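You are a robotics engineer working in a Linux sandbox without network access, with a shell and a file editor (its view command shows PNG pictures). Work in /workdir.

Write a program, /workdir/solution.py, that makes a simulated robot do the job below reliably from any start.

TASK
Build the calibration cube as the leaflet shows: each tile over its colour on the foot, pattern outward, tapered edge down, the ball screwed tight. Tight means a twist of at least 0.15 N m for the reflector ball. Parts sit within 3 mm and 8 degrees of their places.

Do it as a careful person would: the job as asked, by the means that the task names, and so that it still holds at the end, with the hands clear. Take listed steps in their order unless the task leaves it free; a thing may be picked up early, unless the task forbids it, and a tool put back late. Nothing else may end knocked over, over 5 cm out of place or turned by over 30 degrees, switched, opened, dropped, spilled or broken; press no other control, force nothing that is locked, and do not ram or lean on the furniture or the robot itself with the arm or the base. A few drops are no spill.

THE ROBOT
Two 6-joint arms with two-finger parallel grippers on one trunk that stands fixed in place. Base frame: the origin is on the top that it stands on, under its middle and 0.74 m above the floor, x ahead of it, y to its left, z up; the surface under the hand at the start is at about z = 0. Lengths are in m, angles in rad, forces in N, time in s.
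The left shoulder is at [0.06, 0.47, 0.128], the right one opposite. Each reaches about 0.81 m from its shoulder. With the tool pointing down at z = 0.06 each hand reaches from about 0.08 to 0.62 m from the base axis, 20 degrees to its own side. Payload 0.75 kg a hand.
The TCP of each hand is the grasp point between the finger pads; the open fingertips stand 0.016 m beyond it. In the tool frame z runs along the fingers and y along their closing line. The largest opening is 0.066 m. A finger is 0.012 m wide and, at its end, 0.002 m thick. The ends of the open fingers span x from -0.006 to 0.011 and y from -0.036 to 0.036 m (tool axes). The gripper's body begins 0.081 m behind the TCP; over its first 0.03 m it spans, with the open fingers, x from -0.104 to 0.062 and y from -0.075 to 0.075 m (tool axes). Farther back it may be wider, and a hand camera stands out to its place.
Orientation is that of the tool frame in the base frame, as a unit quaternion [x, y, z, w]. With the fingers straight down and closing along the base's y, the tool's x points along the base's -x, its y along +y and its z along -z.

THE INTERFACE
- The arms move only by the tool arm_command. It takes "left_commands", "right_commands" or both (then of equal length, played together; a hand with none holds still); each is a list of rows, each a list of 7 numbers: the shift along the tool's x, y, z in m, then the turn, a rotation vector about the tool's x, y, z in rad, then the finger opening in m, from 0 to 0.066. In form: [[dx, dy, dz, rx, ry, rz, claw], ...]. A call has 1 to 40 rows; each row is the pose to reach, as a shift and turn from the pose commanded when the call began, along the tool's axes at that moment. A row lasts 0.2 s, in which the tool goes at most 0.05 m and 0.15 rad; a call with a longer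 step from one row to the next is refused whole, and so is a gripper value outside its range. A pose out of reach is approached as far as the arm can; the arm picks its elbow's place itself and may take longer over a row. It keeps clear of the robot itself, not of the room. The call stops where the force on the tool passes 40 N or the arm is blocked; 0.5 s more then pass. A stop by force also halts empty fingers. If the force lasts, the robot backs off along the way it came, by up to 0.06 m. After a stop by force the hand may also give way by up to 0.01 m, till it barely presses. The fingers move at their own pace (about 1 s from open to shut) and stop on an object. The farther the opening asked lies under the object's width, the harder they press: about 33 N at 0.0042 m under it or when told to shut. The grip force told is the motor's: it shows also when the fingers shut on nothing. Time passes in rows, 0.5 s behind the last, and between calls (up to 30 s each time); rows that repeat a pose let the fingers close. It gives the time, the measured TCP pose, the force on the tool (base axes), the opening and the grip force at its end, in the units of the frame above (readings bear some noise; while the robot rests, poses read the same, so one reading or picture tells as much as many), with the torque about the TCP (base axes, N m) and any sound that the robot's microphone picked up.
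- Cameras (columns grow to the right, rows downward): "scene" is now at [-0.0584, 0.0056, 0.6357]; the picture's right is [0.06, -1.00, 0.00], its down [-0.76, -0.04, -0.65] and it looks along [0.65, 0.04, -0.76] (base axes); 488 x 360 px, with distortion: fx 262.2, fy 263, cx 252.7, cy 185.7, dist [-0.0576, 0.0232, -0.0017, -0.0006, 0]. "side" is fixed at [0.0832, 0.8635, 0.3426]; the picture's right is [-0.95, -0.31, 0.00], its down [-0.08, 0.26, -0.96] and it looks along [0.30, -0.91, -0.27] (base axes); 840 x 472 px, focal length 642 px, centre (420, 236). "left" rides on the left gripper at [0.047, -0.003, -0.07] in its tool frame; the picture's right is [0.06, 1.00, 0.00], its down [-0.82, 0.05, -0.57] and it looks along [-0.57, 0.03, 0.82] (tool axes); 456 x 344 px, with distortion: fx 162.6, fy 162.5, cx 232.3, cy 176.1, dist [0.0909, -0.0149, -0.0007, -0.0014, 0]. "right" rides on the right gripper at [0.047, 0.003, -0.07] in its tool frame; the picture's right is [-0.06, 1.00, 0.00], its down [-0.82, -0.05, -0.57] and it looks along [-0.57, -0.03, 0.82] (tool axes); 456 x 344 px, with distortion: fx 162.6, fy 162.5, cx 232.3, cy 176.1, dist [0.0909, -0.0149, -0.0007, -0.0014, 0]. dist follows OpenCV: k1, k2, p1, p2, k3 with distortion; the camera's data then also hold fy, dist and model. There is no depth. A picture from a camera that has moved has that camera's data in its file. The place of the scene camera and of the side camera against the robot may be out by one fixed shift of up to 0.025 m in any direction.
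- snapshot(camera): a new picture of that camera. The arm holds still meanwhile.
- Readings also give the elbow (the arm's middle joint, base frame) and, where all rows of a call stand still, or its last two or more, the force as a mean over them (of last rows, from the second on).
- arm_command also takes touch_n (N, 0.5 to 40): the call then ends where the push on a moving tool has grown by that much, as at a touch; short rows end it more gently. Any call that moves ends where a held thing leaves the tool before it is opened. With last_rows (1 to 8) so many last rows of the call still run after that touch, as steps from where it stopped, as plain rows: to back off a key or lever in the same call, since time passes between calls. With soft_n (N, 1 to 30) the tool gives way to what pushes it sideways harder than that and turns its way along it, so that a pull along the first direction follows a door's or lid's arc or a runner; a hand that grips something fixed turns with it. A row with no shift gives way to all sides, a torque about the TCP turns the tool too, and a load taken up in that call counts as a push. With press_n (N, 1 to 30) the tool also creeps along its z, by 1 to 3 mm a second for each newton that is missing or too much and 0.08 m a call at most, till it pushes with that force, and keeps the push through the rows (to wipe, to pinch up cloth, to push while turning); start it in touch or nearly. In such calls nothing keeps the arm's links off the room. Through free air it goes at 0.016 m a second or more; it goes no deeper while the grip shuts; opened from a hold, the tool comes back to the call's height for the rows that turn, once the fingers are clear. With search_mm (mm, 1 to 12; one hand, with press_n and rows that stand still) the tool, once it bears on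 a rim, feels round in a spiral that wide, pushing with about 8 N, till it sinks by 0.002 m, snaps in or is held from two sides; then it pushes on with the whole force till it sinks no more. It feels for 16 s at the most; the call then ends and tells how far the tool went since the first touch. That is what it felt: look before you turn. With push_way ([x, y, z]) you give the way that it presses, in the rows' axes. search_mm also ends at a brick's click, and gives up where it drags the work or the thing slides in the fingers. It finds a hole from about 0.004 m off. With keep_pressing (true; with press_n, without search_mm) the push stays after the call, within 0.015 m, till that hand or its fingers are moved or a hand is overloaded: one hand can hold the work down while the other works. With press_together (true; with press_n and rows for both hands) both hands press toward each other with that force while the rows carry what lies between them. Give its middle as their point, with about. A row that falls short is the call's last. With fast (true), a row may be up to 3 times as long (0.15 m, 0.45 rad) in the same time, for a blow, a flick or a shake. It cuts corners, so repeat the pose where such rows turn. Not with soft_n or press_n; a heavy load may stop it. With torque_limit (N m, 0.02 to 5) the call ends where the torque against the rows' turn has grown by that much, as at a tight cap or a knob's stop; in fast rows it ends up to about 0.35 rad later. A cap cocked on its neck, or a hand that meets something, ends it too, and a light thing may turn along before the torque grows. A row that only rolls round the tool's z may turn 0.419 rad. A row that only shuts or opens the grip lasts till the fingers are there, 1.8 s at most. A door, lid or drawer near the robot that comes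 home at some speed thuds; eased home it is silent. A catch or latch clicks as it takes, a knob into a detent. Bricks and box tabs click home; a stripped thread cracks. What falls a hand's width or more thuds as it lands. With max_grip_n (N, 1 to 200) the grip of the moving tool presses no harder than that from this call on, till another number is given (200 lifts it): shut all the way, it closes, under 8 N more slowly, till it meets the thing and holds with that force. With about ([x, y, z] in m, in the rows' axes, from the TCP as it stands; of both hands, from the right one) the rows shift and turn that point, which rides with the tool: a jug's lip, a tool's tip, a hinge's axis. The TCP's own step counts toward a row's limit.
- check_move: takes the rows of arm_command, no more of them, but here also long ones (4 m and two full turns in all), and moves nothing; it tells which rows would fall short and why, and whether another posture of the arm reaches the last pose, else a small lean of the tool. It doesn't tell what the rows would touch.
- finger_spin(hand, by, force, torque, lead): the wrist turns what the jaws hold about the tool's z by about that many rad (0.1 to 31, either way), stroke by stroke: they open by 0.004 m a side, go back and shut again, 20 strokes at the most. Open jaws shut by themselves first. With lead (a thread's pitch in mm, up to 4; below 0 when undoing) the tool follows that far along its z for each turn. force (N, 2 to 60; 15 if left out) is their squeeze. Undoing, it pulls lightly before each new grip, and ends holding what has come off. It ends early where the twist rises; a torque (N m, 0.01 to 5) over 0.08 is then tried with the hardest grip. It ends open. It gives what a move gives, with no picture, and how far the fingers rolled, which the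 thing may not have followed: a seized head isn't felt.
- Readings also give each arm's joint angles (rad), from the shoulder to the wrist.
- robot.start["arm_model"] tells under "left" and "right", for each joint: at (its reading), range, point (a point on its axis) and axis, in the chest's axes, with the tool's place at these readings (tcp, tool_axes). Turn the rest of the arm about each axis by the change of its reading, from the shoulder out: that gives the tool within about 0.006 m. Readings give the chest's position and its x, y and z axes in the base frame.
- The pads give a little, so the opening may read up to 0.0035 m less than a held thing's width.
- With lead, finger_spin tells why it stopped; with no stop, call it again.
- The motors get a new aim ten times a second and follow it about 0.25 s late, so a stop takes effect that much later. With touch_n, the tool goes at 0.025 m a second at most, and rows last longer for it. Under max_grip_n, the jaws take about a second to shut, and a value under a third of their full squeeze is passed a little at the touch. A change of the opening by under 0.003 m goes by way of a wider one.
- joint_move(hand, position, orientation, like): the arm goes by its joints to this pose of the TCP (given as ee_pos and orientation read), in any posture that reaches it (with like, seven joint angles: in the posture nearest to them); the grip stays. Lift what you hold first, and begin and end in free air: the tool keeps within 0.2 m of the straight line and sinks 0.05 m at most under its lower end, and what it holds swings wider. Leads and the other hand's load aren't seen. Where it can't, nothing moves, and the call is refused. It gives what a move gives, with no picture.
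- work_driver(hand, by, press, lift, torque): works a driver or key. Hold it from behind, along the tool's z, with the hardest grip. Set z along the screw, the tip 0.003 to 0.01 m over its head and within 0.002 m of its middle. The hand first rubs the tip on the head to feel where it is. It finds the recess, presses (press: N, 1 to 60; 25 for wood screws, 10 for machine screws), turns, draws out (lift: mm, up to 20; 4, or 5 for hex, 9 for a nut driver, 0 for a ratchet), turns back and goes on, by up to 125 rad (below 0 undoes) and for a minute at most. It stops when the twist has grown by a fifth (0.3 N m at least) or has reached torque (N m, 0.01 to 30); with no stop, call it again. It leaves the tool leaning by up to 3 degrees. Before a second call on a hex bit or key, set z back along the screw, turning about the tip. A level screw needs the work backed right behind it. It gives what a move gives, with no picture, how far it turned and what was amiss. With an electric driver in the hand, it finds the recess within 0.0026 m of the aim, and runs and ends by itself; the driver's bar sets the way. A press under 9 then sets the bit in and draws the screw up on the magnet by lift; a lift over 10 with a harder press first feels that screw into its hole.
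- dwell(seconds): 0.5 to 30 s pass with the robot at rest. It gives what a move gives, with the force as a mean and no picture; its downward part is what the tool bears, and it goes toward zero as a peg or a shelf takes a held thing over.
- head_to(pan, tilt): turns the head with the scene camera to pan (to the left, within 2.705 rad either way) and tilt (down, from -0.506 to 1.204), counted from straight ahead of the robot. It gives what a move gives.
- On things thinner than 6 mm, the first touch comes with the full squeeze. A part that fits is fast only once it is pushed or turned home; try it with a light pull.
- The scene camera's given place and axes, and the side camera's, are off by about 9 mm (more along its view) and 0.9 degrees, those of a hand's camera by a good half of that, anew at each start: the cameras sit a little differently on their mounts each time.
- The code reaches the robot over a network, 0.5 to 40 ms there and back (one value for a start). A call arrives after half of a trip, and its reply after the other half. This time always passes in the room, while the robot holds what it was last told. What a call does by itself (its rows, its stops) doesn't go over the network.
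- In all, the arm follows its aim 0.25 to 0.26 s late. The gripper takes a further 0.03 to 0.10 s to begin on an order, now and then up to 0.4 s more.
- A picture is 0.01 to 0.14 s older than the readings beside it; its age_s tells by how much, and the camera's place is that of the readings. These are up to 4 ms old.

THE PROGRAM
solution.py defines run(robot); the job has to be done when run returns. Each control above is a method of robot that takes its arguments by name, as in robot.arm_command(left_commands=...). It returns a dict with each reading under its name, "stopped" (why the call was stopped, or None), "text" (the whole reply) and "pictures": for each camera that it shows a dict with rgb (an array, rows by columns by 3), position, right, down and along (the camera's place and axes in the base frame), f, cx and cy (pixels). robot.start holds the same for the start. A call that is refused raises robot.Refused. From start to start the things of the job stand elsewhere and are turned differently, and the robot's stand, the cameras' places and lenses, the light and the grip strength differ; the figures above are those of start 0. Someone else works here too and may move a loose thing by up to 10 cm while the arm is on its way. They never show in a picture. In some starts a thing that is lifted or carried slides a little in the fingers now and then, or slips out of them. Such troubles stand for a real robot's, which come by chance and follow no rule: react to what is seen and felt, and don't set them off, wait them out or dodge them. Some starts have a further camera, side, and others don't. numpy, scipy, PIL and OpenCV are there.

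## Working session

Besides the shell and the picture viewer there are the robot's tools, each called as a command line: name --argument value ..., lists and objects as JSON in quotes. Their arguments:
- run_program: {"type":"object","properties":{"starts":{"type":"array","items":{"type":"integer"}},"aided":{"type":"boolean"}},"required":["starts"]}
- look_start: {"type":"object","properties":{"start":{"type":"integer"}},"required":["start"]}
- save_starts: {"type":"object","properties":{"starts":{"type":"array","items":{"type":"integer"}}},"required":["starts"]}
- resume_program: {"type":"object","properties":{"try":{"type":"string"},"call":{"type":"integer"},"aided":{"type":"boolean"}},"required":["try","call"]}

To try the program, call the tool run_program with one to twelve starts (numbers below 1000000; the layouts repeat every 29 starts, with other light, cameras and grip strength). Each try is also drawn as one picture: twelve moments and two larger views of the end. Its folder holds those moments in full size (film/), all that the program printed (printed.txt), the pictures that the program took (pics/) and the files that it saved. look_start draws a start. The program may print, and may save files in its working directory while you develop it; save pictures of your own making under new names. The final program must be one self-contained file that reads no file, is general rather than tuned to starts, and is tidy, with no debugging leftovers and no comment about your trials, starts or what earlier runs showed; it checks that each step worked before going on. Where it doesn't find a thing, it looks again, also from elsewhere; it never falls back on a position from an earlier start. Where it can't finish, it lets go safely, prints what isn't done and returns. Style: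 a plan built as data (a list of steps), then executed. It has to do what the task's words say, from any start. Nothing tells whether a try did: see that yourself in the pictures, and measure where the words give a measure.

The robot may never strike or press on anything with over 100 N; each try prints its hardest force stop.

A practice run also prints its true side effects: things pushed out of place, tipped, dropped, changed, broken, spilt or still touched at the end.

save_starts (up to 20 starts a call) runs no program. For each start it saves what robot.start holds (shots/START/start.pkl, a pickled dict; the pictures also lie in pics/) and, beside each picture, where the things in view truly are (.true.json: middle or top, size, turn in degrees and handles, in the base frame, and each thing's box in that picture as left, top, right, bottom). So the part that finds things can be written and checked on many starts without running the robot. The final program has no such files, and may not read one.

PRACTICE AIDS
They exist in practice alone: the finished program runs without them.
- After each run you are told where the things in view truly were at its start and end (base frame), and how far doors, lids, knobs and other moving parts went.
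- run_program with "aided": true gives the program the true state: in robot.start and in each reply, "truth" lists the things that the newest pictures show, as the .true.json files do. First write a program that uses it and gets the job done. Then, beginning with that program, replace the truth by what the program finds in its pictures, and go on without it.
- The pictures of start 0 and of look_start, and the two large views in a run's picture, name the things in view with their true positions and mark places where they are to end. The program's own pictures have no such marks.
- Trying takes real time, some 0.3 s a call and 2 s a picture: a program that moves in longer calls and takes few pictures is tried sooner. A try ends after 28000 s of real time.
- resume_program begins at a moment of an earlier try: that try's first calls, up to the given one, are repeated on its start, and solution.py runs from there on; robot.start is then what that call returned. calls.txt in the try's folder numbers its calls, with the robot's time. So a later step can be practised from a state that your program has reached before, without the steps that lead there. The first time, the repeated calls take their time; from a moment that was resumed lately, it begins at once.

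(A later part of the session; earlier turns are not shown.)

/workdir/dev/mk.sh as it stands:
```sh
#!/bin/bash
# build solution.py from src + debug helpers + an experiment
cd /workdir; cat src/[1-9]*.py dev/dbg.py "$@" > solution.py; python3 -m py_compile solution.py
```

```bash
cd /workdir; cat src/50_parts.py src/60_world.py
```

```text
# ---------------------------------------------------------------- the parts and how each is handled

LEANS = np.array([0, -10, -20, 10, -30, -40, 20, 30, -50, 40, -60, 50, 60, 70, 80, 90]) * DEG     # below 0: toward the camera
LEAN_COSTS = [0, 0.25, 1, 1.5, 2.25, 4, 5, 9, 10, 12, 14, 15, 18, 21, 24, 28]


@dataclass(eq=False)
class Grasp:
    tool: np.ndarray            # in the part's axes
    width: float                # between the fingers when they are shut on it
    opening: float              # of the fingers round it
    cost: float = 0.0
    passing: bool = False       # it only serves to pass the part to the other hand


@dataclass(eq=False)
class Part:
    name: str
    model: list
    seat: np.ndarray            # its place in the foot's axes
    period: float               # it is the same after this turn about its upright axis
    pinch: Grasp                # the grasp to fit it with; its pose is that of the fingertips' lowest corner
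    sides: int                  # from how many sides that grasp can be taken
    over: float                 # the height over its seat to which it is carried
    rims: tuple                 # the heights over its seat at which it has to enter something
    rests: list                 # how it can lie on the table, upright first
    spares: tuple = ()          # where it can be pinched when it has fallen over
    guard: float = 0.0          # the height over its seat that the fingertips must keep
    sway: float = 3.0           # by how many degrees it may be found to have swung in the fingers
    in_frame: bool = False      # the frame, not the foot, sets its place
    pose: np.ndarray = None     # where it lies
    slot: np.ndarray = None     # a tile's place in the holder
    near_seat: bool = False     # it was last known to be over its seat
    built: bool = False

    def __post_init__(self):
        self.skin = skin(self.model)
        self.middle = (self.skin.min(0) + self.skin.max(0)) / 2
        self.is_tile = self.name.endswith("tile")

    def turns(self):
        """The turns that leave it as it is."""
        return [turn(z=yaw) for yaw in np.arange(0, 2 * np.pi - DEG, self.period)]

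    def grasps(self, rise=0.0):
        """The grasps to fit it with, the cheapest first."""
        for (lean, cost), side in product(zip(LEANS, LEAN_COSTS), np.pi + np.arange(self.sides) * 2 * np.pi / self.sides):
            pinch = shift(z=rise + (2 * np.cos(lean) + 5 * abs(np.sin(lean))) * MM) @ self.pinch.tool
            yield replace(self.pinch, tool=turn(z=side) @ pinch @ turn(y=lean) @ DOWN @ inv(PAD), cost=cost)

    def lifts(self):
        """Grasps from about above, to take it from where it has fallen."""
        found = []
        for spare, spin, lean, roll in product(self.spares, self.turns(), np.arange(0, 360, 15) * DEG, (STILL, REVERSED)):
            pads = spin @ spare.tool @ turn(y=lean) @ DOWN @ roll
            slant = tilt_of(self.pose @ pads @ DOWN)
            if slant < 50 * DEG:
                tool = pads @ shift(z=-5 * MM * np.tan(slant)) @ inv(PAD)
                found.append(replace(spare, tool=tool, cost=spare.cost + (slant / (12 * DEG)) ** 2, passing=True))
        return sorted(found, key=lambda grasp: grasp.cost)

    def stands(self, T):
        """Whether a tile with this pose is in the holder."""
        return bool(self.is_tile and T is not None and tilt_of(T) < 0.35 and T[2, 3] < 0.015)

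    @property
    def standing(self):
        return self.stands(self.pose)

    def with_holder(self, T):
        return self.model + HOLDER if self.stands(T) else self.model


def make_parts():
    frame = Part("frame", FRAME, shift(z=0.06), QUARTER, Grasp(shift(-0.024, 0, 0.024), 0.0583, WIDE), sides=4,
                 over=0.1, rims=(0.009,), rests=[STILL, shift(z=0.0293) @ turn(y=QUARTER), shift(z=0.056) @ turn(y=np.pi)],
                 spares=(Grasp(shift(0.023, 0, 0.008), 0.0583, WIDE),))
    edges = (Grasp(shift(z=0.025), 0.0423, 0.052), Grasp(shift(z=0.013), 0.0423, 0.052, cost=6),
             *(Grasp(shift(0, y, 0.025) @ turn(x=QUARTER), 0.0493, 0.059, cost=4 + abs(y) / 0.004) for y in (0, -0.008, 0.008)))
    tiles = [Part(f"{colour} tile", TILES[colour], turn(z=k * QUARTER) @ shift(0.025, 0, 0.066), 2 * np.pi,
                  Grasp(shift(z=0.028), 0.0423, 0.053), sides=2, over=0.085, rims=(0.05,),
                  rests=[shift(z=0.006), *(shift(z=0.002) @ turn(y=angle) for angle in (QUARTER, -QUARTER))],
                  spares=edges, guard=0.056, in_frame=True)
             for k, colour in enumerate(COLOURS)]
    lid = Part("lid", LID, shift(z=0.112), QUARTER, Grasp(shift(z=0.01), 0.0211, 0.036), sides=12,
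               over=0.052, rims=(0.0265, 0.004), rests=[STILL, shift(z=0.019) @ turn(y=np.pi)],
               spares=(Grasp(shift(z=0.0075), 0.0583, WIDE),), in_frame=True)
    ball = Part("ball", BALL, shift(z=0.138), 30 * DEG, Grasp(shift(z=0.004), 0.0208, 0.04), sides=12,
                over=0.028, rims=(0.0,), rests=[STILL, shift(z=0.0107) @ turn(y=85 * DEG)], sway=0.5)
    return {part.name: part for part in (frame, *tiles, lid, ball)}


# ---------------------------------------------------------------- what stands where

TABLE = np.array([0.2, 0.0]), 0.52      # the middle of the table's part that the arms reach, and its half width
LOW = [box((-900, 900), (-900, 900), (0, 50))]      # loose things may stand anywhere in this layer
HEAD_TILT = 1.05


class World:
    """Keeps track of the things on the table. Heights and directions are the table's."""

    def __init__(self, robot):
        self.robot = robot
        self.arms = [Arm(robot, "left"), Arm(robot, "right")]
        self.parts = make_parts()
        self.foot = None
        self.play = STILL               # how the frame is shifted and turned within the play of its seat
        self.eye = np.zeros(6)          # how far the scene camera's given pose is out
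        self.fixtures = [(TRUNK, STILL), *((ARM_BASE, shift(*arm.shoulder[:2])) for arm in self.arms)]

    def seat(self, part, foot=None, play=None):
        foot, play = self.foot if foot is None else foot, self.play if play is None else play
        if part.in_frame or part.model is FRAME:
            frame = self.parts["frame"].seat
            foot = foot @ frame @ play @ inv(frame)
        return foot @ part.seat

    def cube(self, foot=None, play=None):
        """The foot with what is built on it, as a scene."""
        foot = self.foot if foot is None else foot
        return [(FOOT, foot), *((part.model, self.seat(part, foot, play)) for part in self.parts.values() if part.built)]

    def around(self, *but):
        """All else that stands on the table, as a scene."""
        parts = self.parts.values()
        return (self.fixtures + [(part.model, part.pose) for part in parts if part.pose is not None and part not in but]
                + [(HOLDER, part.slot) for part in parts if part.slot is not None and not (part in but and part.standing)])

    def row(self, part):
        """A part, and those that stand in the holder with it."""
        return [other for other in self.parts.values() if other is part or (part.standing and other.standing)]

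    def carrier(self, part):
        return next((arm for arm in self.arms if arm.held is part), None)

    def other(self, arm):
        return self.arms[arm is self.arms[0]]

    def follow_holder(self, tile):
        """Sets the holder's slots, and the other tiles in them, by a tile that was just measured."""
        was = inv(tile.pose if tile.slot is None else tile.slot)
        tile.slot = inv(was)
        for other in self.parts.values():
            if other.slot is not None:
                other.slot = upright(tile.pose) @ shift(0, PITCH * round((was @ other.slot)[1, 3] / PITCH), tile.rests[0][2, 3])
                if other.standing and other is not tile:
                    other.pose = other.slot

    # ------------------------------------------------------------ with the scene camera

    def overview(self, pan=0.0):
        self.robot.head_to(pan=pan, tilt=HEAD_TILT)
        return Picture(self.robot.snapshot(camera="scene")["pictures"]["scene"])

    def scene_camera(self, picture, eye=None):
        eye = self.eye if eye is None else eye
        return shift(*eye[:3]) @ picture.stated @ turn(*eye[3:])

    def find_foot(self, picture):
        """Where the foot stands, roughly, or None."""
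        camera = self.scene_camera(picture)
        for _, T in search(picture, camera, FOOT, [STILL], 2 * np.pi, *TABLE)[:3]:
            result = fit(lambda x: [(picture, self.cube(inv(camera) @ nudged(T, x)), 1)], spread((10, 10, 15), (1, 1, 5)), (7, 4, 3))
            if result.good(points=20):
                return upright(T)
        return None

    def find_leaflet(self, picture):
        camera = self.scene_camera(picture)
        found = search(picture, camera, LEAFLET, [turn(z=yaw * DEG) for yaw in range(-30, 31, 15)], 2 * DEG, (0.42, 0), 0.2,
                       lambda T: T[0, 3] < 0.6)
        self.fixtures = [thing for thing in self.fixtures if thing[0] is not LEAFLET]
        if found and found[0][0] > 0.6:
            T = found[0][1]
            result = fit(lambda x: [(picture, [(LEAFLET, inv(camera) @ nudged(T, x))], 1)], spread((30, 30, 1), (0.3, 0.3, 8)))
            self.fixtures.append((LEAFLET, nudged(T, result.x) if result.good() else T))

    def align_scene_camera(self, picture, seen_at):
        """Corrects the scene camera, to which the foot seemed to stand elsewhere than the hands found it."""
        start = self.eye + np.r_[self.foot[:3, 3] - seen_at[:3, 3], 0, 0, 0]
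        result = fit(lambda x: [(picture, self.cube(inv(self.scene_camera(picture, x)) @ self.foot), 1)], spread(15, 0.9), (7, 4, 3), start)
        if result.good(points=20):
            self.eye = result.x

    def candidates(self, part, picture, camera, rests, area=TABLE, least=0.4):
        """Poses in which a picture seems to show a loose part, the likeliest first."""
        view = inv(camera)
        others = [(model, view @ T) for model, T in self.cube()[1:] + self.around(part) if model is not HOLDER]
        discount(picture, FOOT, view @ self.foot)

        def allowed(T):
            place = carry(T, part.middle)
            seen = carry(view, [place])
            return (np.abs(place[:2] - TABLE[0]).max() < TABLE[1] and cast(others, seen / seen[0, 2])[0][0] > seen[0, 2] + 0.01
                    and clearances(seen, others)[:-1].min() > 0.012)

        found = [hit for rest in rests for hit in search(picture, camera, part.with_holder(rest), [rest],
                                                         part.period if tilt_of(rest) < 0.5 else 2 * np.pi, *area, allowed)]
        return [T for likeness, T in sorted(found, key=lambda hit: -hit[0]) if likeness > least]

    # ------------------------------------------------------------ with a hand's camera

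    def beside(self, arm, part):
        """The other hand's fingers in a part's axes, if they hold it."""
        giver = self.carrier(part)
        if giver in (None, arm):
            return []
        return [Solid(carry(giver.grasp.tool, solid.corners), solid.paint, False) for solid in giver.fingers()[0]]

    def measure(self, arm, part, picture, guesses, doubt, reaches=(14, 7, 3)):
        """Fits a part from guesses at its pose, the likeliest first; gives the best share of agreeing edges, and that pose."""
        view, fingers, best = inv(arm.camera), self.beside(arm, part), (0, None)
        others = [arm.fingers(), *((model, view @ place) for model, place in self.cube() + self.around(part))]
        for T in guesses:
            result = fit(lambda x: [(picture, [(part.with_holder(T) + fingers, view @ nudged(T, x)), *others], 1)], doubt, reaches)
            if result.agreeing[0] >= 15 and result.share() > best[0] + 0.05:
                best = result.share(), nudged(T, result.x)
            if best[0] > 0.88:
                break
        return best

    def locate(self, arm, part, picture, guesses, doubt, least=0.7, reaches=(14, 7, 3)):
        """Measures a loose part that lies about as guessed; tells whether it is there."""
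        share, T = self.measure(arm, part, picture, guesses, doubt, reaches)
        if share >= least:
            part.pose = T
            if part.standing:
                self.follow_holder(part)
        return share >= least

    def way_round(self, arm, tile, picture, T):
        """The flip that a tile's pose needs to look as the picture shows it; None if that is another colour."""
        at = inv(arm.camera) @ T
        edge_on = abs(inv(at)[0, 3]) < 0.2 * norm(at[:3, 3])
        flips = [STILL] if edge_on else [STILL, REVERSED] if tile.stands(T) else [STILL, REVERSED, UPENDED, UPENDED @ REVERSED]
        guesses = list(product(TILES.values(), flips))
        others = [arm.fingers(), (self.beside(arm, tile) + HOLDER * tile.stands(T), at)]
        errors = unlikeness(picture, [[(model, at @ flip), *others] for model, flip in guesses], carry(at, tile.model[0].corners))
        model, flip = guesses[np.argmin(errors * [1 if flip is STILL else 1.1 for _, flip in guesses])]
        return flip if model is tile.model else None

    def confirm(self, arm, part, picture, guesses, doubt, least=0.7):
        """Measures a part from rough guesses; a tile must also be of its colour, and may lie the other way round."""
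        reaches = (14, 7, 3) if doubt[0] < 6 * MM else (30, 18, 10, 5, 3)
        if not part.is_tile or not guesses:
            return self.locate(arm, part, picture, guesses, doubt, least, reaches)
        share, T = self.measure(arm, part, picture, guesses, doubt, reaches)
        T = T if share > 0.3 else guesses[0]
        flip, giver = self.way_round(arm, part, picture, T), self.carrier(part)
        if flip is None:
            return False
        if giver:
            giver.hold = giver.hold @ flip
        return self.locate(arm, part, picture, [T @ flip], spread(3, (1, 1, 3)), least)

    def spot(self, arm, part):
        """Finds a part at or near the place where it is thought to be, and measures it."""
        picture, T = arm.look(), part.pose
        if self.carrier(part):
            ways = [arm.camera[:3, :2] @ way * 0.01 for way in product((0, -1, 1), repeat=2)]
            return self.confirm(arm, part, picture, [shift(*way) @ T for way in ways], spread(7, 3), least=0.5)
        sway = 1 if tilt_of(T) < 0.1 else part.sway
        rest, doubt = min(part.rests, key=lambda rest: norm(rest[2, :3] - T[2, :3])), spread((5, 5, 4), (sway, sway, 6))
        return self.confirm(arm, part, picture, [T], doubt) or self.confirm(
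            arm, part, picture, self.candidates(part, picture, arm.camera, [rest], (carry(T, part.middle)[:2], 0.03))[:1], doubt)

    def identify(self, arm, part, place):
        """Finds how a part lies at a place: flat on the table or, failing that, propped on something."""
        picture = arm.look()
        guesses = self.candidates(part, picture, arm.camera, part.rests, (place[:2], 0.04), least=0.25)[:4]
        if self.confirm(arm, part, picture, guesses, spread((4, 4, 2), (0.7, 0.7, 6)), least=0.8):
            return True
        tips = [turn(), *(turn(0.4 * np.cos(way), 0.4 * np.sin(way)) for way in np.arange(6) * np.pi / 3)]
        guesses = [shift(*carry(T, part.middle) + 0.008 * UP) @ tip @ shift(*-carry(T, part.middle)) @ T
                   for tip, T in product(tips, guesses)]
        return self.confirm(arm, part, picture, guesses, spread(8, (3 * part.sway, 3 * part.sway, 9)))

    def check_hold(self, arm):
        """Finds how a part sits in the fingers, even if it has slid or swung; tells whether it is seen there."""
        part, T = arm.held, arm.tool @ arm.hold
        guesses = [shift(z=-slide) @ arm.tool @ PAD @ turn(y=swing * part.sway * DEG) @ inv(PAD) @ arm.hold
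                   for swing in (0, 4, -4, 8, -8, 12, -12, 16, -16) for slide in (0, 0.006, 0.012)]
        share, seen = self.measure(arm, part, arm.look(), guesses, spread(2, part.sway))
        if share > 0.4 and (norm(gap(T, seen)[:3]) > 0.002 or norm(gap(T, seen)[3:]) > 3 * DEG):
            arm.hold = inv(arm.tool) @ seen
        return share > 0.4

    def standing_out(self, arm, tile, picture):
        """How far a tile stands out of the frame, or None if it is not in its grooves."""
        view, heights = inv(arm.camera), np.arange(5) * 0.008
        at, corners = view @ self.seat(tile), tile.model[0].corners
        rest = [arm.fingers(), *self.cube(view @ self.foot)]
        scenes = [*([(tile.model, at @ shift(z=height)), *rest] for height in heights), rest]
        return [*heights, None][unlikeness(picture, scenes, carry(at, np.r_[corners, corners + [0, 0, 0.012]])).argmin()]

    def sight(self, arm, placed=None, picture=None):
        """Measures the hand, and what it holds, against the foot.

        With a part that was just placed, gives how far that is from its seat (or None if it is not seen).
        """
        picture, held = picture or arm.look(), arm.held
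        frame = self.parts["frame"].built and placed is not self.parts["frame"]

        def views(x):
            at, play = inv(arm.tool @ step(x[:6]) @ arm.mount) @ foot, step(x[6:12])
            base, *built = self.cube(at, play)
            built = [thing for thing in built if not placed or thing[0] is not placed.model]
            loose = [(held.model, inv(arm.mount) @ PAD @ step(x[12:]) @ inv(PAD) @ arm.hold)] if held else []
            loose += [(placed.model, self.seat(placed, at, play) @ step(x[12:]))] if placed else []
            return [(picture, [base, *loose, *built, arm.fingers()], 1 + len(loose) + frame)]

        def guesses():
            if arm.calibrated:
                yield self.foot, spread(2, 0.7), 1, (20, 12, 7, 3)
                yield self.foot, spread(6, 2), 3, (40, 25, 14, 7, 3)
            for _, T in search(picture, arm.camera, FOOT, [STILL], 2 * np.pi, self.foot[:2, 3], 0.13)[:2]:
                yield T, spread(15, 4), 2, (40, 25, 14, 7, 3)

        for foot, doubt, slide, reaches in guesses():
            loose = slide * spread((3, 0.5, 4), np.array([0.5, 1, 0.33]) * held.sway) if held else slide * spread((1, 1, 4), (1, 1, 2))
            result = fit(views, np.r_[doubt, spread((0.4, 0.4, 1), (0.5, 0.5, 2.5)), loose], reaches,
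                         np.r_[np.zeros(6), as_step(self.play), np.zeros(6)])
            part_seen = not (held or placed) or result.good(1, 0.6, 12)
            frame_seen = frame and result.good(-1, 0.6)
            foot_seen = result.good(0, 0.6) or (frame_seen and result.expected[0] < 45)
            if foot_seen and (slide > 1 or (part_seen and frame_seen == frame)):
                break
        else:
            raise Trouble("the foot is not to be seen")
        if frame and not frame_seen:
            raise Trouble("the frame is no longer seen in its seat")
        seen = views(result.x)[0][1][0][1]
        moved = gap(self.foot, arm.camera @ seen)
        if arm.calibrated and (norm(moved[:2]) > 0.006 or abs(moved[5]) > 2.5 * DEG):
            self.foot = upright(arm.camera @ seen)
        arm.learn(self.foot @ inv(seen) @ inv(arm.mount))
        if arm.calibrated:
            self.foot = upright(arm.camera @ seen)
        self.play = step(result.x[6:12])
        if held and not result.good(1, 0.4, 12):
            raise Trouble(f"the {held.name} is not seen in the fingers")
        if held:
            arm.hold = PAD @ step(result.x[12:]) @ inv(PAD) @ arm.hold
        return result.x[12:] if placed and result.good(1, 0.5, 12) else None
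```

```bash
cd /workdir; sed -n 1,270p src/70_job.py
```

```text
# ---------------------------------------------------------------- choosing moves

APPROACH = 0.07                         # the hand comes to a part from this far back along its fingers
PASSING = 30                            # the cost of passing a part from hand to hand
NOTHING = (np.inf, None, None)


def cheapest(options):
    """Of some (cost, ..., ...) the one that costs least."""
    return min(options, key=lambda option: option[0], default=NOTHING)


class Planner(World):
    """Chooses arms, grasps and ways. A cost of infinity stands for what cannot be done."""

    def __init__(self, robot):
        super().__init__(robot)
        self.tried = []                 # tool poses at which a grasp was tried

    def cost(self, arm, tool, away, opening, near=(), but=()):
        """What speaks against coming straight to a tool pose. The hand may come close to the scene `near` only."""
        first = arm.posture(away)
        last = None if first is None else arm.posture(tool, first)
        if last is None:
            return np.inf
        points = np.vstack([carry(nudged(tool, share * gap(tool, away)), hand_skin(opening)) for share in (0, 0.3, 1)])
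        others = self.around(*but) + ([] if any(model is FOOT for model, _ in near) else self.cube())
        room = clearances(points, others, 0.02)[:-1]
        if room.min() < 0.001 or clearances(points, near, 0.002).min() < -0.001:
            return np.inf
        return max(arm.strain(first), arm.strain(last)) + ((0.02 - room.min()) / 0.007) ** 2

    def lowest(self, part, grasp):
        """The height over its seat to which a part held like this is lowered."""
        tips = np.vstack([solid.corners for solid in finger_model(grasp.width)])
        return max(part.guard - carry(grasp.tool, tips)[:, 2].min(), -0.003)

    def best_seat(self, arm, part, grasp):
        """The cost of the best of the turns in which a part fits its seat, and that turn."""
        low, options = shift(z=max(self.lowest(part, grasp), 0)), []
        for spin in part.turns():
            tool = self.seat(part) @ spin @ grasp.tool
            options.append((self.cost(arm, low @ tool, shift(z=part.over) @ tool, grasp.opening, self.cube(), [part]), spin))
        return cheapest(options)

    def best_taking(self, giver, part, held):
        """The cost of the best grasp by which the other hand can take a part over and fit it, and that grasp."""
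        hand = [(finger_model(held.width) + finger_model(held.opening), held.tool), (PALM, held.tool)]
        best = np.inf, None
        for rise in (0, 0.004, 0.007) if part.is_tile else (0,):
            for grasp in part.grasps(rise):
                if grasp.cost + rise / 0.002 >= best[0]:
                    break
                if part.is_tile and (grasp.tool @ giver.mount)[0, 3] * np.sign(held.tool[0, 3]) > -0.03:
                    continue            # the second hand has to see the face that the first one cannot
                points = carry(grasp.tool, np.vstack([hand_skin(grasp.width), hand_skin(grasp.opening)]))
                if (clearances(points, hand)[:2] > (0.002, 0.028)).all():
                    cost = grasp.cost + rise / 0.002 + self.best_seat(self.other(giver), part, grasp)[0]
                    best = cheapest([best, (cost, grasp)])
        return best

    def best_meeting(self, giver, part, grasp):
        """The pose in which a held part is best offered to the other hand, or None."""
        taker = self.other(giver)
        left, right = (giver.grasp, grasp) if giver.side == "left" else (grasp, giver.grasp)
        across, up = right.tool[:3, 2] - left.tool[:3, 2], 0.02 * grasp.tool[:3, 0] - right.tool[:3, 2] - left.tool[:3, 2]
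        axes = Rotation.align_vectors([across, up], np.eye(3)[1:], [1e3, 1])[0].as_matrix()
        level, best = inv(pose(carry(part.pinch.tool, (0, 0, 0)), axes)), (np.inf, None)
        for z, roll, yaw, x, y in product((0.2, 0.27), (0, 30, 60, 90), (0, 20, -20), (0.22, 0.3, 0.38), (0.16, -0.16, 0.08, -0.08, 0)):
            T = shift(x, y, z) @ turn(z=yaw * DEG) @ turn(y=-roll * DEG) @ level
            cost = 30 * (z - 0.2) + roll / 30 + 30 * max(0.16 - norm(self.foot[:2, 3] - (x, y)), 0)
            for arm, each in ((giver, giver.grasp), (taker, grasp)):
                if cost < best[0]:
                    cost += self.cost(arm, T @ each.tool, T @ each.tool @ shift(z=-APPROACH), each.opening, but=[part])
            best = cheapest([best, (cost, T)])
        return best[1]

    def best_pick(self, part, grasps, setting):
        """The cost, arm and grasp of the best way to pick a part up, given the cost setting(arm, part, grasp) of what follows."""
        best, near = NOTHING, [(part.with_holder(part.pose), part.pose)]
        for grasp, arm in product(grasps, self.arms):
            tool = part.pose @ grasp.tool
            cost = grasp.cost + 4 * sum(norm(gap(tool, T) / spread(15, 6)) < 1 for T in self.tried)
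            if cost < best[0] and tilt_of(tool @ DOWN) < 75 * DEG:
                cost += self.cost(arm, tool, tool @ shift(z=-APPROACH), grasp.opening, near, self.row(part))
                if cost < best[0]:
                    best = cheapest([best, (cost + setting(arm, part, grasp)[0], arm, grasp)])
        return best

    def choose(self, part):
        """The arm and the grasp for a loose part: one to fit it with if that can be had, else one to pass it on."""
        fallen_tile = part.is_tile and not part.standing         # from behind, its two ends look alike
        cost, arm, grasp = self.best_pick(part, [] if fallen_tile else part.grasps(), self.best_seat)
        if cost > PASSING:
            passing, *way = self.best_pick(part, part.lifts(), self.best_taking)
            cost, arm, grasp = cheapest([(cost, arm, grasp), (passing + PASSING, *way)])
        if cost == np.inf:
            part.pose = None
            raise Trouble(f"no hand can take the {part.name} from where it lies")
        return arm, grasp

    def best_view(self, over, yaws, slant, heights, used, arms):
        """The cost, arm and tool pose of the best view down on a place: toward its x axis and unlike the views used."""
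        options = []
        for arm, yaw, lean, height in product(arms, yaws, (0, 15, 30), heights):
            tool = upright(over) @ turn(z=(yaw + 180) * DEG) @ turn(y=-lean * DEG) @ shift(z=height + lean * MM) @ DOWN
            joints = arm.posture(tool)
            if joints is not None:
                sameness = sum(np.exp(-norm(gap(tool, other)[3:]) / 0.5) for other in used)
                options.append((self.cost(arm, tool, tool, WIDE) + abs(lean - slant) / 15 + 6 * sameness + 30 * height
                                + norm(joints - arm.aim) / 5 + 2 * arm.is_parked, arm, tool))
        return cheapest(options)

    def best_rest(self, arm):
        """A tool pose that lays the held part on a free place of the table, or None."""
        part, scene, options = arm.held, self.cube() + self.around(arm.held), []
        for rest, spin, yaw, x, y in product(part.rests, part.turns()[:4], range(0, 360, 45), (0.15, 0.25, 0.35), (0.08, 0.18, 0.28)):
            T = shift(x, y * np.sign(arm.shoulder[1]), 0.003) @ turn(z=yaw * DEG) @ rest @ spin
            tool = T @ arm.grasp.tool
            if tilt_of(tool @ DOWN) < 65 * DEG:
                crowding = 0.08 - clearances(carry(T, part.skin), scene, 0.08)[:-1].min()
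                options.append((self.cost(arm, tool, shift(z=0.06) @ tool, arm.grasp.opening, but=[part])
                                + (crowding / 0.01) ** 2 + 10 * tilt_of(rest), tool))
        cost, tool = cheapest(options)[:2]
        return tool if cost < np.inf else None

    def best_way(self, arm, goal):
        """The shortest of a few ways to a posture that keeps clear of everything."""
        scene = [*self.cube(), *self.around(arm.held), *self.other(arm).bulk(), (LOW, STILL)]

        def room(joints):
            return clearances(arm.shape(joints), scene)

        def clear(way):
            return all((room(joints) > needed).all() for start, end in zip(way, way[1:])
                       for joints in np.linspace(start, end, int(np.abs(end - start).max() / 0.06) + 2)[1:])

        needed = np.minimum(room(arm.aim), room(goal)) - 0.005
        outs = arm.ways_out(arm.aim)[int(room(arm.joints).min() < 0.02):]
        ways = [[arm.aim, *out, *back[::-1], goal] for out, back in product(outs, arm.ways_out(goal))]
        ways.sort(key=lambda way: np.linalg.norm(np.diff(way, axis=0)[:, :5], axis=1).sum())
        way = next(filter(clear, ways), None)
        if way is None:
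            raise Trouble(f"the {arm.side} arm has no free way")
        return way[1:]


# ---------------------------------------------------------------- the job

NUDGES = np.array([(0, 0), (0.6, 0), (-0.3, 0.5), (-0.3, -0.5)]) * MM
NUT_GRASP = shift(z=0.0065) @ DOWN @ shift(-0.001, 0, -0.014)      # the nut almost on the wrist's axis
NUT_OPENING = 0.036
STROKE = 3.0
TIGHT = 0.27                            # N m: the task's 0.15 and a margin for the wrist's friction
SCREWED_DOWN = 0.135                    # the ball's nut is lower than this when it bears on the lid


class Job(Planner):
    """The steps of the plan, and the moves that they are made of."""

    # ------------------------------------------------------------ getting about

    def park(self, arm):
        if not arm.is_parked:
            arm.follow(self.best_way(arm, arm.parked))

    def travel(self, arm, tool):
        """Takes a hand to a pose; the other one, if it is empty, gets out of the way first."""
        if not self.other(arm).held:
            self.park(self.other(arm))
        goal = arm.posture(tool)
        if goal is None:
            raise Trouble(f"the {arm.side} arm cannot reach {tool[:3, 3].round(3)}")
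        arm.follow(self.best_way(arm, goal))

    def view(self, over, yaws, slant, used, heights=(0.22,), arms=None):
        """Brings a hand's camera over a place; gives that arm, or None."""
        cost, arm, tool = self.best_view(over, yaws, slant, heights, used, arms or self.arms)
        if cost == np.inf:
            return None
        arm.opening = WIDE
        self.travel(arm, tool)
        used.append(tool)
        return arm

    def view_foot(self, facing, yaws, slant, used, arms=None):
        arm = self.view(shift(*self.foot[:3, 3]) @ turn(z=yaw_of(facing)), yaws, slant, used, arms=arms)
        if arm is None:
            raise Trouble("no hand can be brought over the foot")
        return arm

    def stand_clear(self):
        for arm in self.arms:
            self.park(arm)

    # ------------------------------------------------------------ finding things

    def get_ready(self):
        for arm in self.arms:
            arm.follow([*arm.ways_out(arm.aim)[-1], arm.parked])
        for pan in (0, 0.4, -0.4):
            picture = self.overview(pan)
            self.foot = self.find_foot(picture)
            if self.foot is not None:
                break
        else:
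            raise Trouble("the foot is not found")
        self.find_leaflet(picture)
        for arm in sorted(self.arms, key=lambda arm: norm(arm.shoulder - self.foot[:3, 3])):
            if not arm.calibrated:
                self.calibrate(arm)
                self.park(arm)
        picture = self.overview(pan)
        seen_at = self.find_foot(picture)
        if seen_at is not None:
            self.align_scene_camera(picture, seen_at)
        self.find_leaflet(picture)
        for part in self.parts.values():
            part.pose = next(iter(self.candidates(part, picture, self.scene_camera(picture), part.rests[:1], least=0.55)), None)
            part.slot = part.pose if part.standing else None

    def calibrate(self, arm):
        """Looks at the foot from three sides to learn how far the arm's readings are out."""
        first = not self.other(arm).calibrated
        arm.doubt[6:8, 6:8] += np.eye(2) * 0.03 ** 2 * first
        used, pictures = [], []
        for _ in range(3):
            self.view_foot(self.foot, range(0, 360, 30), 0, used, [arm])
            pictures.append(arm.look())
            arm.find_mount(pictures)
            self.sight(arm, picture=pictures[-1])
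        if first:
            self.foot = shift(*-arm.bias[6:8]) @ self.foot
            arm.bias[6:8] = 0
        arm.calibrated = True

    def leads(self, part):
        """Poses in which a part seems to lie: as the scene camera sees the table, and then as the hands do from all round."""
        for pan in (0, 0.6, -0.6):
            self.stand_clear()
            picture = self.overview(pan)
            foot = self.find_foot(picture)
            if foot is not None and norm(gap(self.foot, foot) / spread(20, 10)) > 1:
                self.foot = foot
            yield from self.candidates(part, picture, self.scene_camera(picture), part.rests)[:4]
        for arm, swing in product(self.arms, (0.5, 1.0, 1.5)):
            self.travel(arm, arm.tool_at(arm.parked + np.r_[np.sign(arm.shoulder[1]) * (swing + 0.18), 0, 0, 0, 0, -arm.parked[5]]))
            yield from self.candidates(part, arm.look(), arm.camera, part.rests, (carry(arm.camera, (0, 0, 0.4))[:2], 0.25))[:2]

    def seek(self, part):
        """Follows up each lead to a part with a close look, until it is found."""
        examined = []
        for place in (carry(T, part.middle) for T in self.leads(part)):
            if all(norm(place - other) > 0.025 for other in examined):
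                examined.append(place)
                outward = place - self.foot[:3, 3]
                over = shift(*place) @ turn(z=np.arctan2(outward[1], outward[0]))
                yaws, used = range(-60, 61, 30) if norm(outward) < 0.12 else range(0, 360, 30), []
                for _ in range(2 if len(examined) == 1 else 1):
                    arm = self.view(over, yaws, 15, used, (0.1, 0.15, 0.21))
                    if arm and self.identify(arm, part, place):
                        return
        raise Trouble(f"the {part.name} is not found")

    # ------------------------------------------------------------ picking up and putting down

    def approach(self, arm, part, grasp):
        """Brings a hand before a part and looks at it; tells whether it lies as the grasp was planned for."""
```

```bash
cd /workdir; sed -n 271,530p src/70_job.py; cat src/80_plan.py
```

```text
        planned, arm.opening = part.pose, grasp.opening
        self.travel(arm, planned @ grasp.tool @ shift(z=-APPROACH))
        if not self.spot(arm, part):
            part.pose = None
            return False
        part.pose = min((part.pose @ spin for spin in part.turns()), key=lambda T: norm(gap(planned, T)[3:]))
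        moved = gap(planned, part.pose)
        return norm(moved[:3]) < (0.03 if self.carrier(part) else 0.015) and norm(moved[3:]) < 15 * DEG

    def settle(self, arm, tool):
        for _ in range(4):
            arm.glide(tool, back=-tool[:3, 2])
            miss = norm(gap(tool, arm.tool)[:3] / (1, 1, 1.5))
            if miss < 1.5 * MM:
                return
        if miss > 3 * MM:
            raise Trouble(f"the {arm.side} hand does not get to its place")

    def take(self, arm, part, grasp):
        """Closes in on a part, measuring it on the way, and shuts the fingers on it."""
        self.tried.append(part.pose @ grasp.tool)
        arm.grasp = grasp
        for back, doubt in ((0.04, spread(2, 0.7)), (0.012, spread(1.5, 0.5))):
            tool = part.pose @ grasp.tool
            arm.glide(tool @ shift(z=-back), back=-tool[:3, 2])
            if not self.locate(arm, part, arm.look(), [part.pose], doubt, least=0.45):
                part.pose = None
                raise Trouble(f"the {part.name} is no longer before the fingers")
        tool = part.pose @ grasp.tool
        self.settle(arm, tool)
        if grasp.passing:
            arm.glide(tool @ shift(z=0.002), free=False)
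        off = as_step(inv(tool) @ arm.tool)
        arm.grip(0, max_grip_n=200)
        part.pose = None
        if abs(arm.width - grasp.width) > 0.003:
            arm.grip(grasp.opening)
            raise Trouble(f"the fingers did not shut on the {part.name} as they should")
        arm.held, arm.grasp = part, replace(grasp, tool=grasp.tool @ step(off * [1, 0, 1, 0, 1, 0]))

    def fetch(self, part):
        """Goes to a part, wherever it is by then, and picks it up; gives the arm that holds it."""
        for _ in range(6):
            if part.pose is None:
                self.seek(part)
            arm, grasp = self.choose(part)
            if self.approach(arm, part, grasp):
                self.take(arm, part, grasp)
                arm.glide(shift(z=0.025) @ arm.tool, free=False)
                arm.go(shift(z=0.035) @ arm.tool, pace=0.012)
                return arm
        raise Trouble(f"the {part.name} is not where it seems to be")

    def hand_over(self, giver):
        """Passes a part to the other hand, which takes it as it is to be fitted; gives that arm."""
        part, taker = giver.held, self.other(giver)
        for _ in range(3):
            grasp = self.best_taking(giver, part, giver.grasp)[1]
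            meeting = grasp and self.best_meeting(giver, part, grasp)
            if meeting is None:
                break
            self.travel(giver, meeting @ giver.grasp.tool)
            if not self.check_hold(giver):
                break
            part.pose = giver.tool @ giver.hold
            if self.approach(taker, part, grasp):
                self.take(taker, part, grasp)
                self.let_go(giver)
                return taker
            part.pose = None
        self.set_down(giver)
        raise Trouble(f"the {part.name} cannot be passed to the other hand")

    def let_go(self, arm):
        arm.held = None
        arm.grip(arm.grasp.opening)
        arm.glide(arm.tool @ shift(z=-0.03), free=False)
        arm.follow(arm.ways_out(arm.aim)[1], pace=0.012)

    def set_down(self, arm):
        tool = self.best_rest(arm)
        if tool is None:
            raise Trouble(f"there is no free place for the {arm.held.name}")
        self.travel(arm, shift(z=0.06) @ tool)
        arm.go(tool, pace=0.005)
        self.let_go(arm)

    # ------------------------------------------------------------ fitting

    def bring(self, arm, spin, height, nudge=(0, 0), free=True):
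        """Brings the held part to a height over its seat; gives where it is then seen, from that seat."""
        part = arm.held
        arm.glide(shift(*nudge, height) @ self.seat(part) @ spin @ arm.grasp.tool, free)
        self.sight(arm)
        miss = gap(self.seat(part) @ spin, arm.tool @ arm.hold)
        if norm(miss[:2]) > 0.015:
            raise Trouble(f"the {part.name} is not over its seat")
        return miss

    def thread(self, arm, spin, rim, floor):
        """Lines the held part up just over a rim and lowers it past that, down to about `floor`.

        Where it comes to rest on the way, it is slid toward its seat's middle under a light push.
        """
        for offset in NUDGES:
            for _ in range(3):
                miss = self.bring(arm, spin, rim + 0.005, offset)
                if norm(miss[:2] - offset) < 0.8 * MM:
                    break
            height, nudge, stalls = min(miss[2], rim + 0.003), offset, 0
            while stalls < 5:
                miss = self.bring(arm, spin, max(height - 0.007, floor()), nudge, free=False)
                if miss[2] < floor() + 0.0045:
                    return
                if miss[2] > height - 0.0015 or abs(miss[2] - rim) < 0.0012:
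                    nudge, stalls = nudge + offset - miss[:2], stalls + 1
                height = min(miss[2], height)
        raise Trouble(f"the {arm.held.name} does not go in")

    def insert(self, arm, part):
        for _ in range(3):
            cost, spin = self.best_seat(arm, part, arm.grasp)
            if cost == np.inf:
                raise Trouble(f"the {part.name} cannot be brought to its seat as it is held")
            planned = self.foot
            self.travel(arm, shift(z=part.over) @ self.seat(part) @ spin @ arm.grasp.tool)
            part.near_seat = True
            self.sight(arm)
            if norm(gap(planned, self.foot)[:3]) < 0.01:
                break
        for height in np.arange(part.over - 0.01, part.rims[0] + 0.012, -0.04):
            self.bring(arm, spin, height)
        for rim, lower in zip(part.rims, part.rims[1:]):
            self.thread(arm, spin, rim, lambda: lower + 0.005)
        self.thread(arm, spin, part.rims[-1], lambda: self.lowest(part, arm.grasp))

    def is_seated(self, part):
        """Looks whether a part sits as it should; a tile is looked at from the outside."""
        used = []
        for _ in range(2):
            arm = self.view_foot(self.seat(part), range(-60, 61, 30) if part.is_tile else range(0, 360, 30), 30, used)
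            picture = arm.look()
            off = self.sight(arm, part, picture)
            if part.is_tile:
                part.built = self.standing_out(arm, part, picture) == 0
            else:
                part.built = off is not None and norm(off[:3]) < 2.5 * MM and norm(off[3:]) < 6 * DEG
            if part.built:
                return True
        guesses = [self.seat(part) @ shift(z=height) @ turn(z=yaw)
                   for height in part.rims for yaw in np.arange(0, min(part.period, QUARTER) - DEG, 15 * DEG)]
        part.near_seat = False
        if not part.is_tile:
            self.confirm(arm, part, picture, guesses, spread((3, 3, 6), (2 * part.sway, 2 * part.sway, 8)))
        return False

    def mount(self, name):
        """Fits a part, beginning from whatever state it is in."""
        part = self.parts[name]
        arm = self.carrier(part)
        if arm is None and part.near_seat and self.is_seated(part):
            return
        arm = arm or self.fetch(part)
        if not self.check_hold(arm):
            self.set_down(arm)
            raise Trouble(f"the {name} is not seen in the fingers")
        if arm.grasp.passing or self.best_seat(arm, part, arm.grasp)[0] == np.inf:
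            arm = self.hand_over(arm)
        self.insert(arm, part)
        self.let_go(arm)
        if not self.is_seated(part):
            raise Trouble(f"the {name} is not seen in its seat")

    # ------------------------------------------------------------ screwing

    def screwing_pose(self, arm, ball):
        """The tool round the ball's nut, with the wrist wound back for a stroke."""
        for yaw in (0, np.pi):
            joints = arm.posture(self.seat(ball) @ turn(z=yaw) @ NUT_GRASP)
            if joints is not None:
                return self.seat(ball) @ turn(z=yaw + joints[5] + STROKE / 2) @ NUT_GRASP
        raise Trouble(f"the {arm.side} hand does not reach the ball from above")

    def follow_ball(self, arm, ball):
        off = self.sight(arm, ball)
        if off is None or norm(off[:2]) > 2.5 * MM:
            raise Trouble("the ball is not seen on the rod")
        ball.seat = ball.seat @ shift(z=off[2])

    def tighten(self):
        ball, options = self.parts["ball"], []
        for arm in self.arms:
            with suppress(Trouble):
                sweep = [self.screwing_pose(arm, ball) @ turn(z=angle) for angle in np.linspace(0, STROKE, 5)]
                options.append((max(self.cost(arm, T, shift(z=0.05) @ T, NUT_OPENING, self.cube()) for T in sweep), arm, sweep[0]))
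        cost, arm, tool = cheapest(options)
        if cost == np.inf:
            raise Trouble("no hand reaches the ball from above")
        arm.opening, arm.grasp = NUT_OPENING, replace(ball.pinch, tool=NUT_GRASP, opening=NUT_OPENING)
        self.travel(arm, shift(z=0.05) @ tool)
        self.follow_ball(arm, ball)
        arm.glide(shift(z=0.04) @ self.screwing_pose(arm, ball))
        for _ in range(25):
            self.follow_ball(arm, ball)
            self.settle(arm, self.screwing_pose(arm, ball))
            arm.grip(0, max_grip_n=200)
            if abs(arm.width - arm.grasp.width) > 0.003:
                raise Trouble("the fingers did not shut on the ball's nut")
            arm.go(shift(z=-0.005) @ arm.tool_at(arm.aim))
            start = arm.aim[5]
            stopped = arm.roll(STROKE, torque_limit=0.2)
            if stopped and ball.seat[2, 3] > SCREWED_DOWN:
                arm.roll(start - arm.aim[5] - 1)        # it binds too early: ease it back
            elif stopped and self.wind_up(arm):
                self.let_go(arm)
                self.follow_ball(arm, ball)
                return
            arm.grip(NUT_OPENING)
            arm.roll(start - arm.aim[5])
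        raise Trouble("the ball does not get tight")

    def wind_up(self, arm):
        """Bears down, so that the foot stays put, and turns on bit by bit till the twist is enough."""
        arm.go(shift(z=-0.01) @ arm.tool)
        for _ in range(30):
            arm.roll(0.04, rest=3)
            if arm.reply[arm.side + "_torque"][2] > TIGHT:
                return True
        return False

    # ------------------------------------------------------------ after trouble

    def recover(self):
        """Lets things come to rest, and brings the hands out of whatever they were at."""
        reply = self.robot.dwell(seconds=1)
        for arm in sorted(self.arms, key=lambda arm: arm.held is not None):
            arm.note(reply)
            if arm.held:
                arm.held.pose = None
            if arm.has_lost:
                arm.held = None
            if not arm.is_parked:
                with suppress(Trouble):
                    if not arm.held and arm.opening == 0:
                        arm.grip(arm.grasp.opening)
                    arm.go(shift(z=0.05) @ arm.tool if arm.held else arm.tool @ shift(z=-0.05), pace=0.005)

    def give_up(self):
        for arm in self.arms:
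            with suppress(Trouble):
                if arm.held:
                    self.set_down(arm)
            with suppress(Trouble):
                if self.foot is not None:
                    self.park(arm)


# ---------------------------------------------------------------- the plan

PLAN = [
    ("find the parts", Job.get_ready),
    ("put the frame on the foot", Job.mount, "frame"),
    ("slide the green tile in", Job.mount, "green tile"),
    ("slide the red tile in", Job.mount, "red tile"),
    ("slide the yellow tile in", Job.mount, "yellow tile"),
    ("slide the blue tile in", Job.mount, "blue tile"),
    ("put the lid on", Job.mount, "lid"),
    ("set the ball on the rod", Job.mount, "ball"),
    ("screw the ball tight", Job.tighten),
    ("take the hands away", Job.stand_clear),
]
ATTEMPTS = 6


def run(robot):
    job = Job(robot)
    for done, (title, action, *arguments) in enumerate(PLAN):
        for _ in range(ATTEMPTS):
            try:
                action(job, *arguments)
                break
            except (Trouble, robot.Refused) as trouble:
                print(f"Could not {title}: {trouble}.")
                job.recover()
        else:
            job.give_up()
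            print("Not done:", "; ".join(entry[0] for entry in PLAN[done:]))
            return
    print("The cube is built.")
```

```bash
cd /workdir; dev/mk.sh; cp -r src src_v025
```

```text
(no output)
```

run_program --starts '[9,11,12,15]' --aided true

```text
start 9: the program ran to its end; ended at 876 s after 382 calls; force stops 0; side effects: none; picture: runs/026_start9/film.png
truly, at the start (base frame, m): cube frame middle [0.182, 0.261, 0.028], turned 33.0 degrees; red marker tile middle [0.244, -0.33, 0.031], turned -97.0 degrees; green marker tile middle [0.261, -0.199, 0.031], turned -97.0 degrees; blue marker tile middle [0.236, -0.395, 0.031], turned -97.0 degrees; yellow marker tile middle [0.253, -0.264, 0.031], turned -97.0 degrees; cube lid middle [0.224, 0.156, 0.009], turned 85.0 degrees; reflector ball middle [0.098, 0.034, 0.019], turned 131.0 degrees; calibration cube leaflet middle [0.478, -0.073, 0.133], turned -95.0 degrees; target foot middle [0.238, -0.022, 0.069], turned -90.0 degrees; tile holder middle [0.248, -0.297, 0.009], turned -97.0 degrees
truly, at the end (base frame, m): cube frame middle [0.238, -0.022, 0.088], turned 92.0 degrees; red marker tile middle [0.213, -0.023, 0.091], turned -88.0 degrees; green marker tile middle [0.239, -0.047, 0.091], turned 3.0 degrees; blue marker tile middle [0.263, -0.021, 0.091], turned 92.0 degrees; yellow marker tile middle [0.237, 0.003, 0.091], turned -178.0 degrees; cube lid middle [0.238, -0.022, 0.122], turned -176.0 degrees; reflector ball middle [0.238, -0.022, 0.15], turned 121.0 degrees; tile holder middle [0.246, -0.297, 0.009], turned -97.0 degrees; calibration cube leaflet middle [0.478, -0.073, 0.133], turned -95.0 degrees
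The cube is built.

start 11: the program ran to its end; ended at 655 s after 273 calls; force stops 0; side effects: none; picture: runs/026_start11/film.png
truly, at the start (base frame, m): cube frame middle [0.245, 0.304, 0.028], turned -92.0 degrees; red marker tile middle [0.21, -0.263, 0.031], turned -85.0 degrees; green marker tile middle [0.197, -0.131, 0.031], turned -85.0 degrees; blue marker tile middle [0.216, -0.328, 0.031], turned -85.0 degrees; yellow marker tile middle [0.203, -0.197, 0.031], turned -85.0 degrees; cube lid middle [0.272, 0.21, 0.009], turned -119.0 degrees; reflector ball middle [0.355, 0.24, 0.019], turned -70.0 degrees; target foot middle [0.288, 0.028, 0.069], turned -90.0 degrees; calibration cube leaflet middle [0.527, 0.127, 0.133], turned -89.0 degrees; tile holder middle [0.207, -0.23, 0.009], turned -85.0 degrees
truly, at the end (base frame, m): cube frame middle [0.288, 0.028, 0.088], turned -90.0 degrees; red marker tile middle [0.263, 0.028, 0.091], turned -90.0 degrees; green marker tile middle [0.288, 0.004, 0.091], turned 0.0 degrees; blue marker tile middle [0.313, 0.029, 0.091], turned 91.0 degrees; yellow marker tile middle [0.288, 0.054, 0.091], turned -180.0 degrees; cube lid middle [0.288, 0.028, 0.122], turned -90.0 degrees; reflector ball middle [0.288, 0.028, 0.156], turned 157.0 degrees; tile holder middle [0.2, -0.231, 0.009], turned -85.0 degrees
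Could not screw the ball tight: no hand reaches the ball from above.
Could not screw the ball tight: no hand reaches the ball from above.
Could not screw the ball tight: no hand reaches the ball from above.
Could not screw the ball tight: no hand reaches the ball from above.
Could not screw the ball tight: no hand reaches the ball from above.
Could not screw the ball tight: no hand reaches the ball from above.
Not done: screw the ball tight; take the hands away

start 12: the program ran to its end; ended at 752 s after 345 calls; force stops 0; side effects: none; picture: runs/026_start12/film.png
truly, at the start (base frame, m): cube frame middle [0.387, 0.157, 0.028], turned -80.0 degrees; red marker tile middle [0.255, -0.281, 0.031], turned -97.0 degrees; green marker tile middle [0.27, -0.15, 0.031], turned -97.0 degrees; blue marker tile middle [0.247, -0.347, 0.031], turned -97.0 degrees; yellow marker tile middle [0.263, -0.216, 0.031], turned -97.0 degrees; cube lid middle [0.37, -0.121, 0.009], turned 102.0 degrees; reflector ball middle [0.294, 0.171, 0.019], turned -13.0 degrees; target foot middle [0.338, 0.028, 0.069], turned -90.0 degrees; tile holder middle [0.259, -0.248, 0.009], turned -97.0 degrees; calibration cube leaflet middle [0.6, 0.047, 0.133], turned -90.0 degrees
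truly, at the end (base frame, m): cube frame middle [0.338, 0.028, 0.088], turned -93.0 degrees; red marker tile middle [0.313, 0.029, 0.091], turned -92.0 degrees; green marker tile middle [0.337, 0.003, 0.091], turned -3.0 degrees; blue marker tile middle [0.363, 0.027, 0.091], turned 88.0 degrees; yellow marker tile middle [0.339, 0.053, 0.091], turned 177.0 degrees; cube lid middle [0.338, 0.028, 0.122], turned 87.0 degrees; reflector ball middle [0.338, 0.028, 0.156], turned -58.0 degrees; tile holder middle [0.255, -0.248, 0.009], turned -96.0 degrees
Could not screw the ball tight: row 1 steps farther than a row can; nothing moved.
Could not screw the ball tight: row 1 steps farther than a row can; nothing moved.
Could not screw the ball tight: row 1 steps farther than a row can; nothing moved.
Could not screw the ball tight: row 1 steps farther than a row can; nothing moved.
Could not screw the ball tight: row 1 steps farther than a row can; nothing moved.
Could not screw the ball tight: row 1 steps farther than a row can; nothing moved.
Not done: screw the ball tight; take the hands away

start 15: the program ran to its end; ended at 929 s after 424 calls; force stops 0; side effects: none; picture: runs/026_start15/film.png
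truly, at the start (base frame, m): cube frame middle [0.172, 0.153, 0.028], turned -26.0 degrees; red marker tile middle [0.248, -0.346, 0.031], turned -106.0 degrees; green marker tile middle [0.283, -0.218, 0.031], turned -106.0 degrees; blue marker tile middle [0.23, -0.409, 0.031], turned -106.0 degrees; yellow marker tile middle [0.266, -0.282, 0.031], turned -106.0 degrees; cube lid middle [0.427, 0.211, 0.009], turned 133.0 degrees; reflector ball middle [0.119, 0.009, 0.019], turned 99.0 degrees; target foot middle [0.238, -0.022, 0.069], turned -90.0 degrees; calibration cube leaflet middle [0.456, -0.122, 0.133], turned -98.0 degrees; tile holder middle [0.257, -0.314, 0.009], turned -106.0 degrees
truly, at the end (base frame, m): cube frame middle [0.238, -0.022, 0.088], turned -2.0 degrees; red marker tile middle [0.213, -0.021, 0.091], turned -92.0 degrees; green marker tile middle [0.237, -0.047, 0.091], turned -2.0 degrees; blue marker tile middle [0.263, -0.023, 0.091], turned 88.0 degrees; yellow marker tile middle [0.239, 0.003, 0.091], turned 178.0 degrees; cube lid middle [0.238, -0.022, 0.122], turned 88.0 degrees; reflector ball middle [0.238, -0.022, 0.15], turned 75.0 degrees; tile holder middle [0.251, -0.313, 0.009], turned -106.0 degrees; calibration cube leaflet middle [0.456, -0.122, 0.133], turned -98.0 degrees
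Could not put the lid on: the lid slipped out of the fingers.
The cube is built.
```

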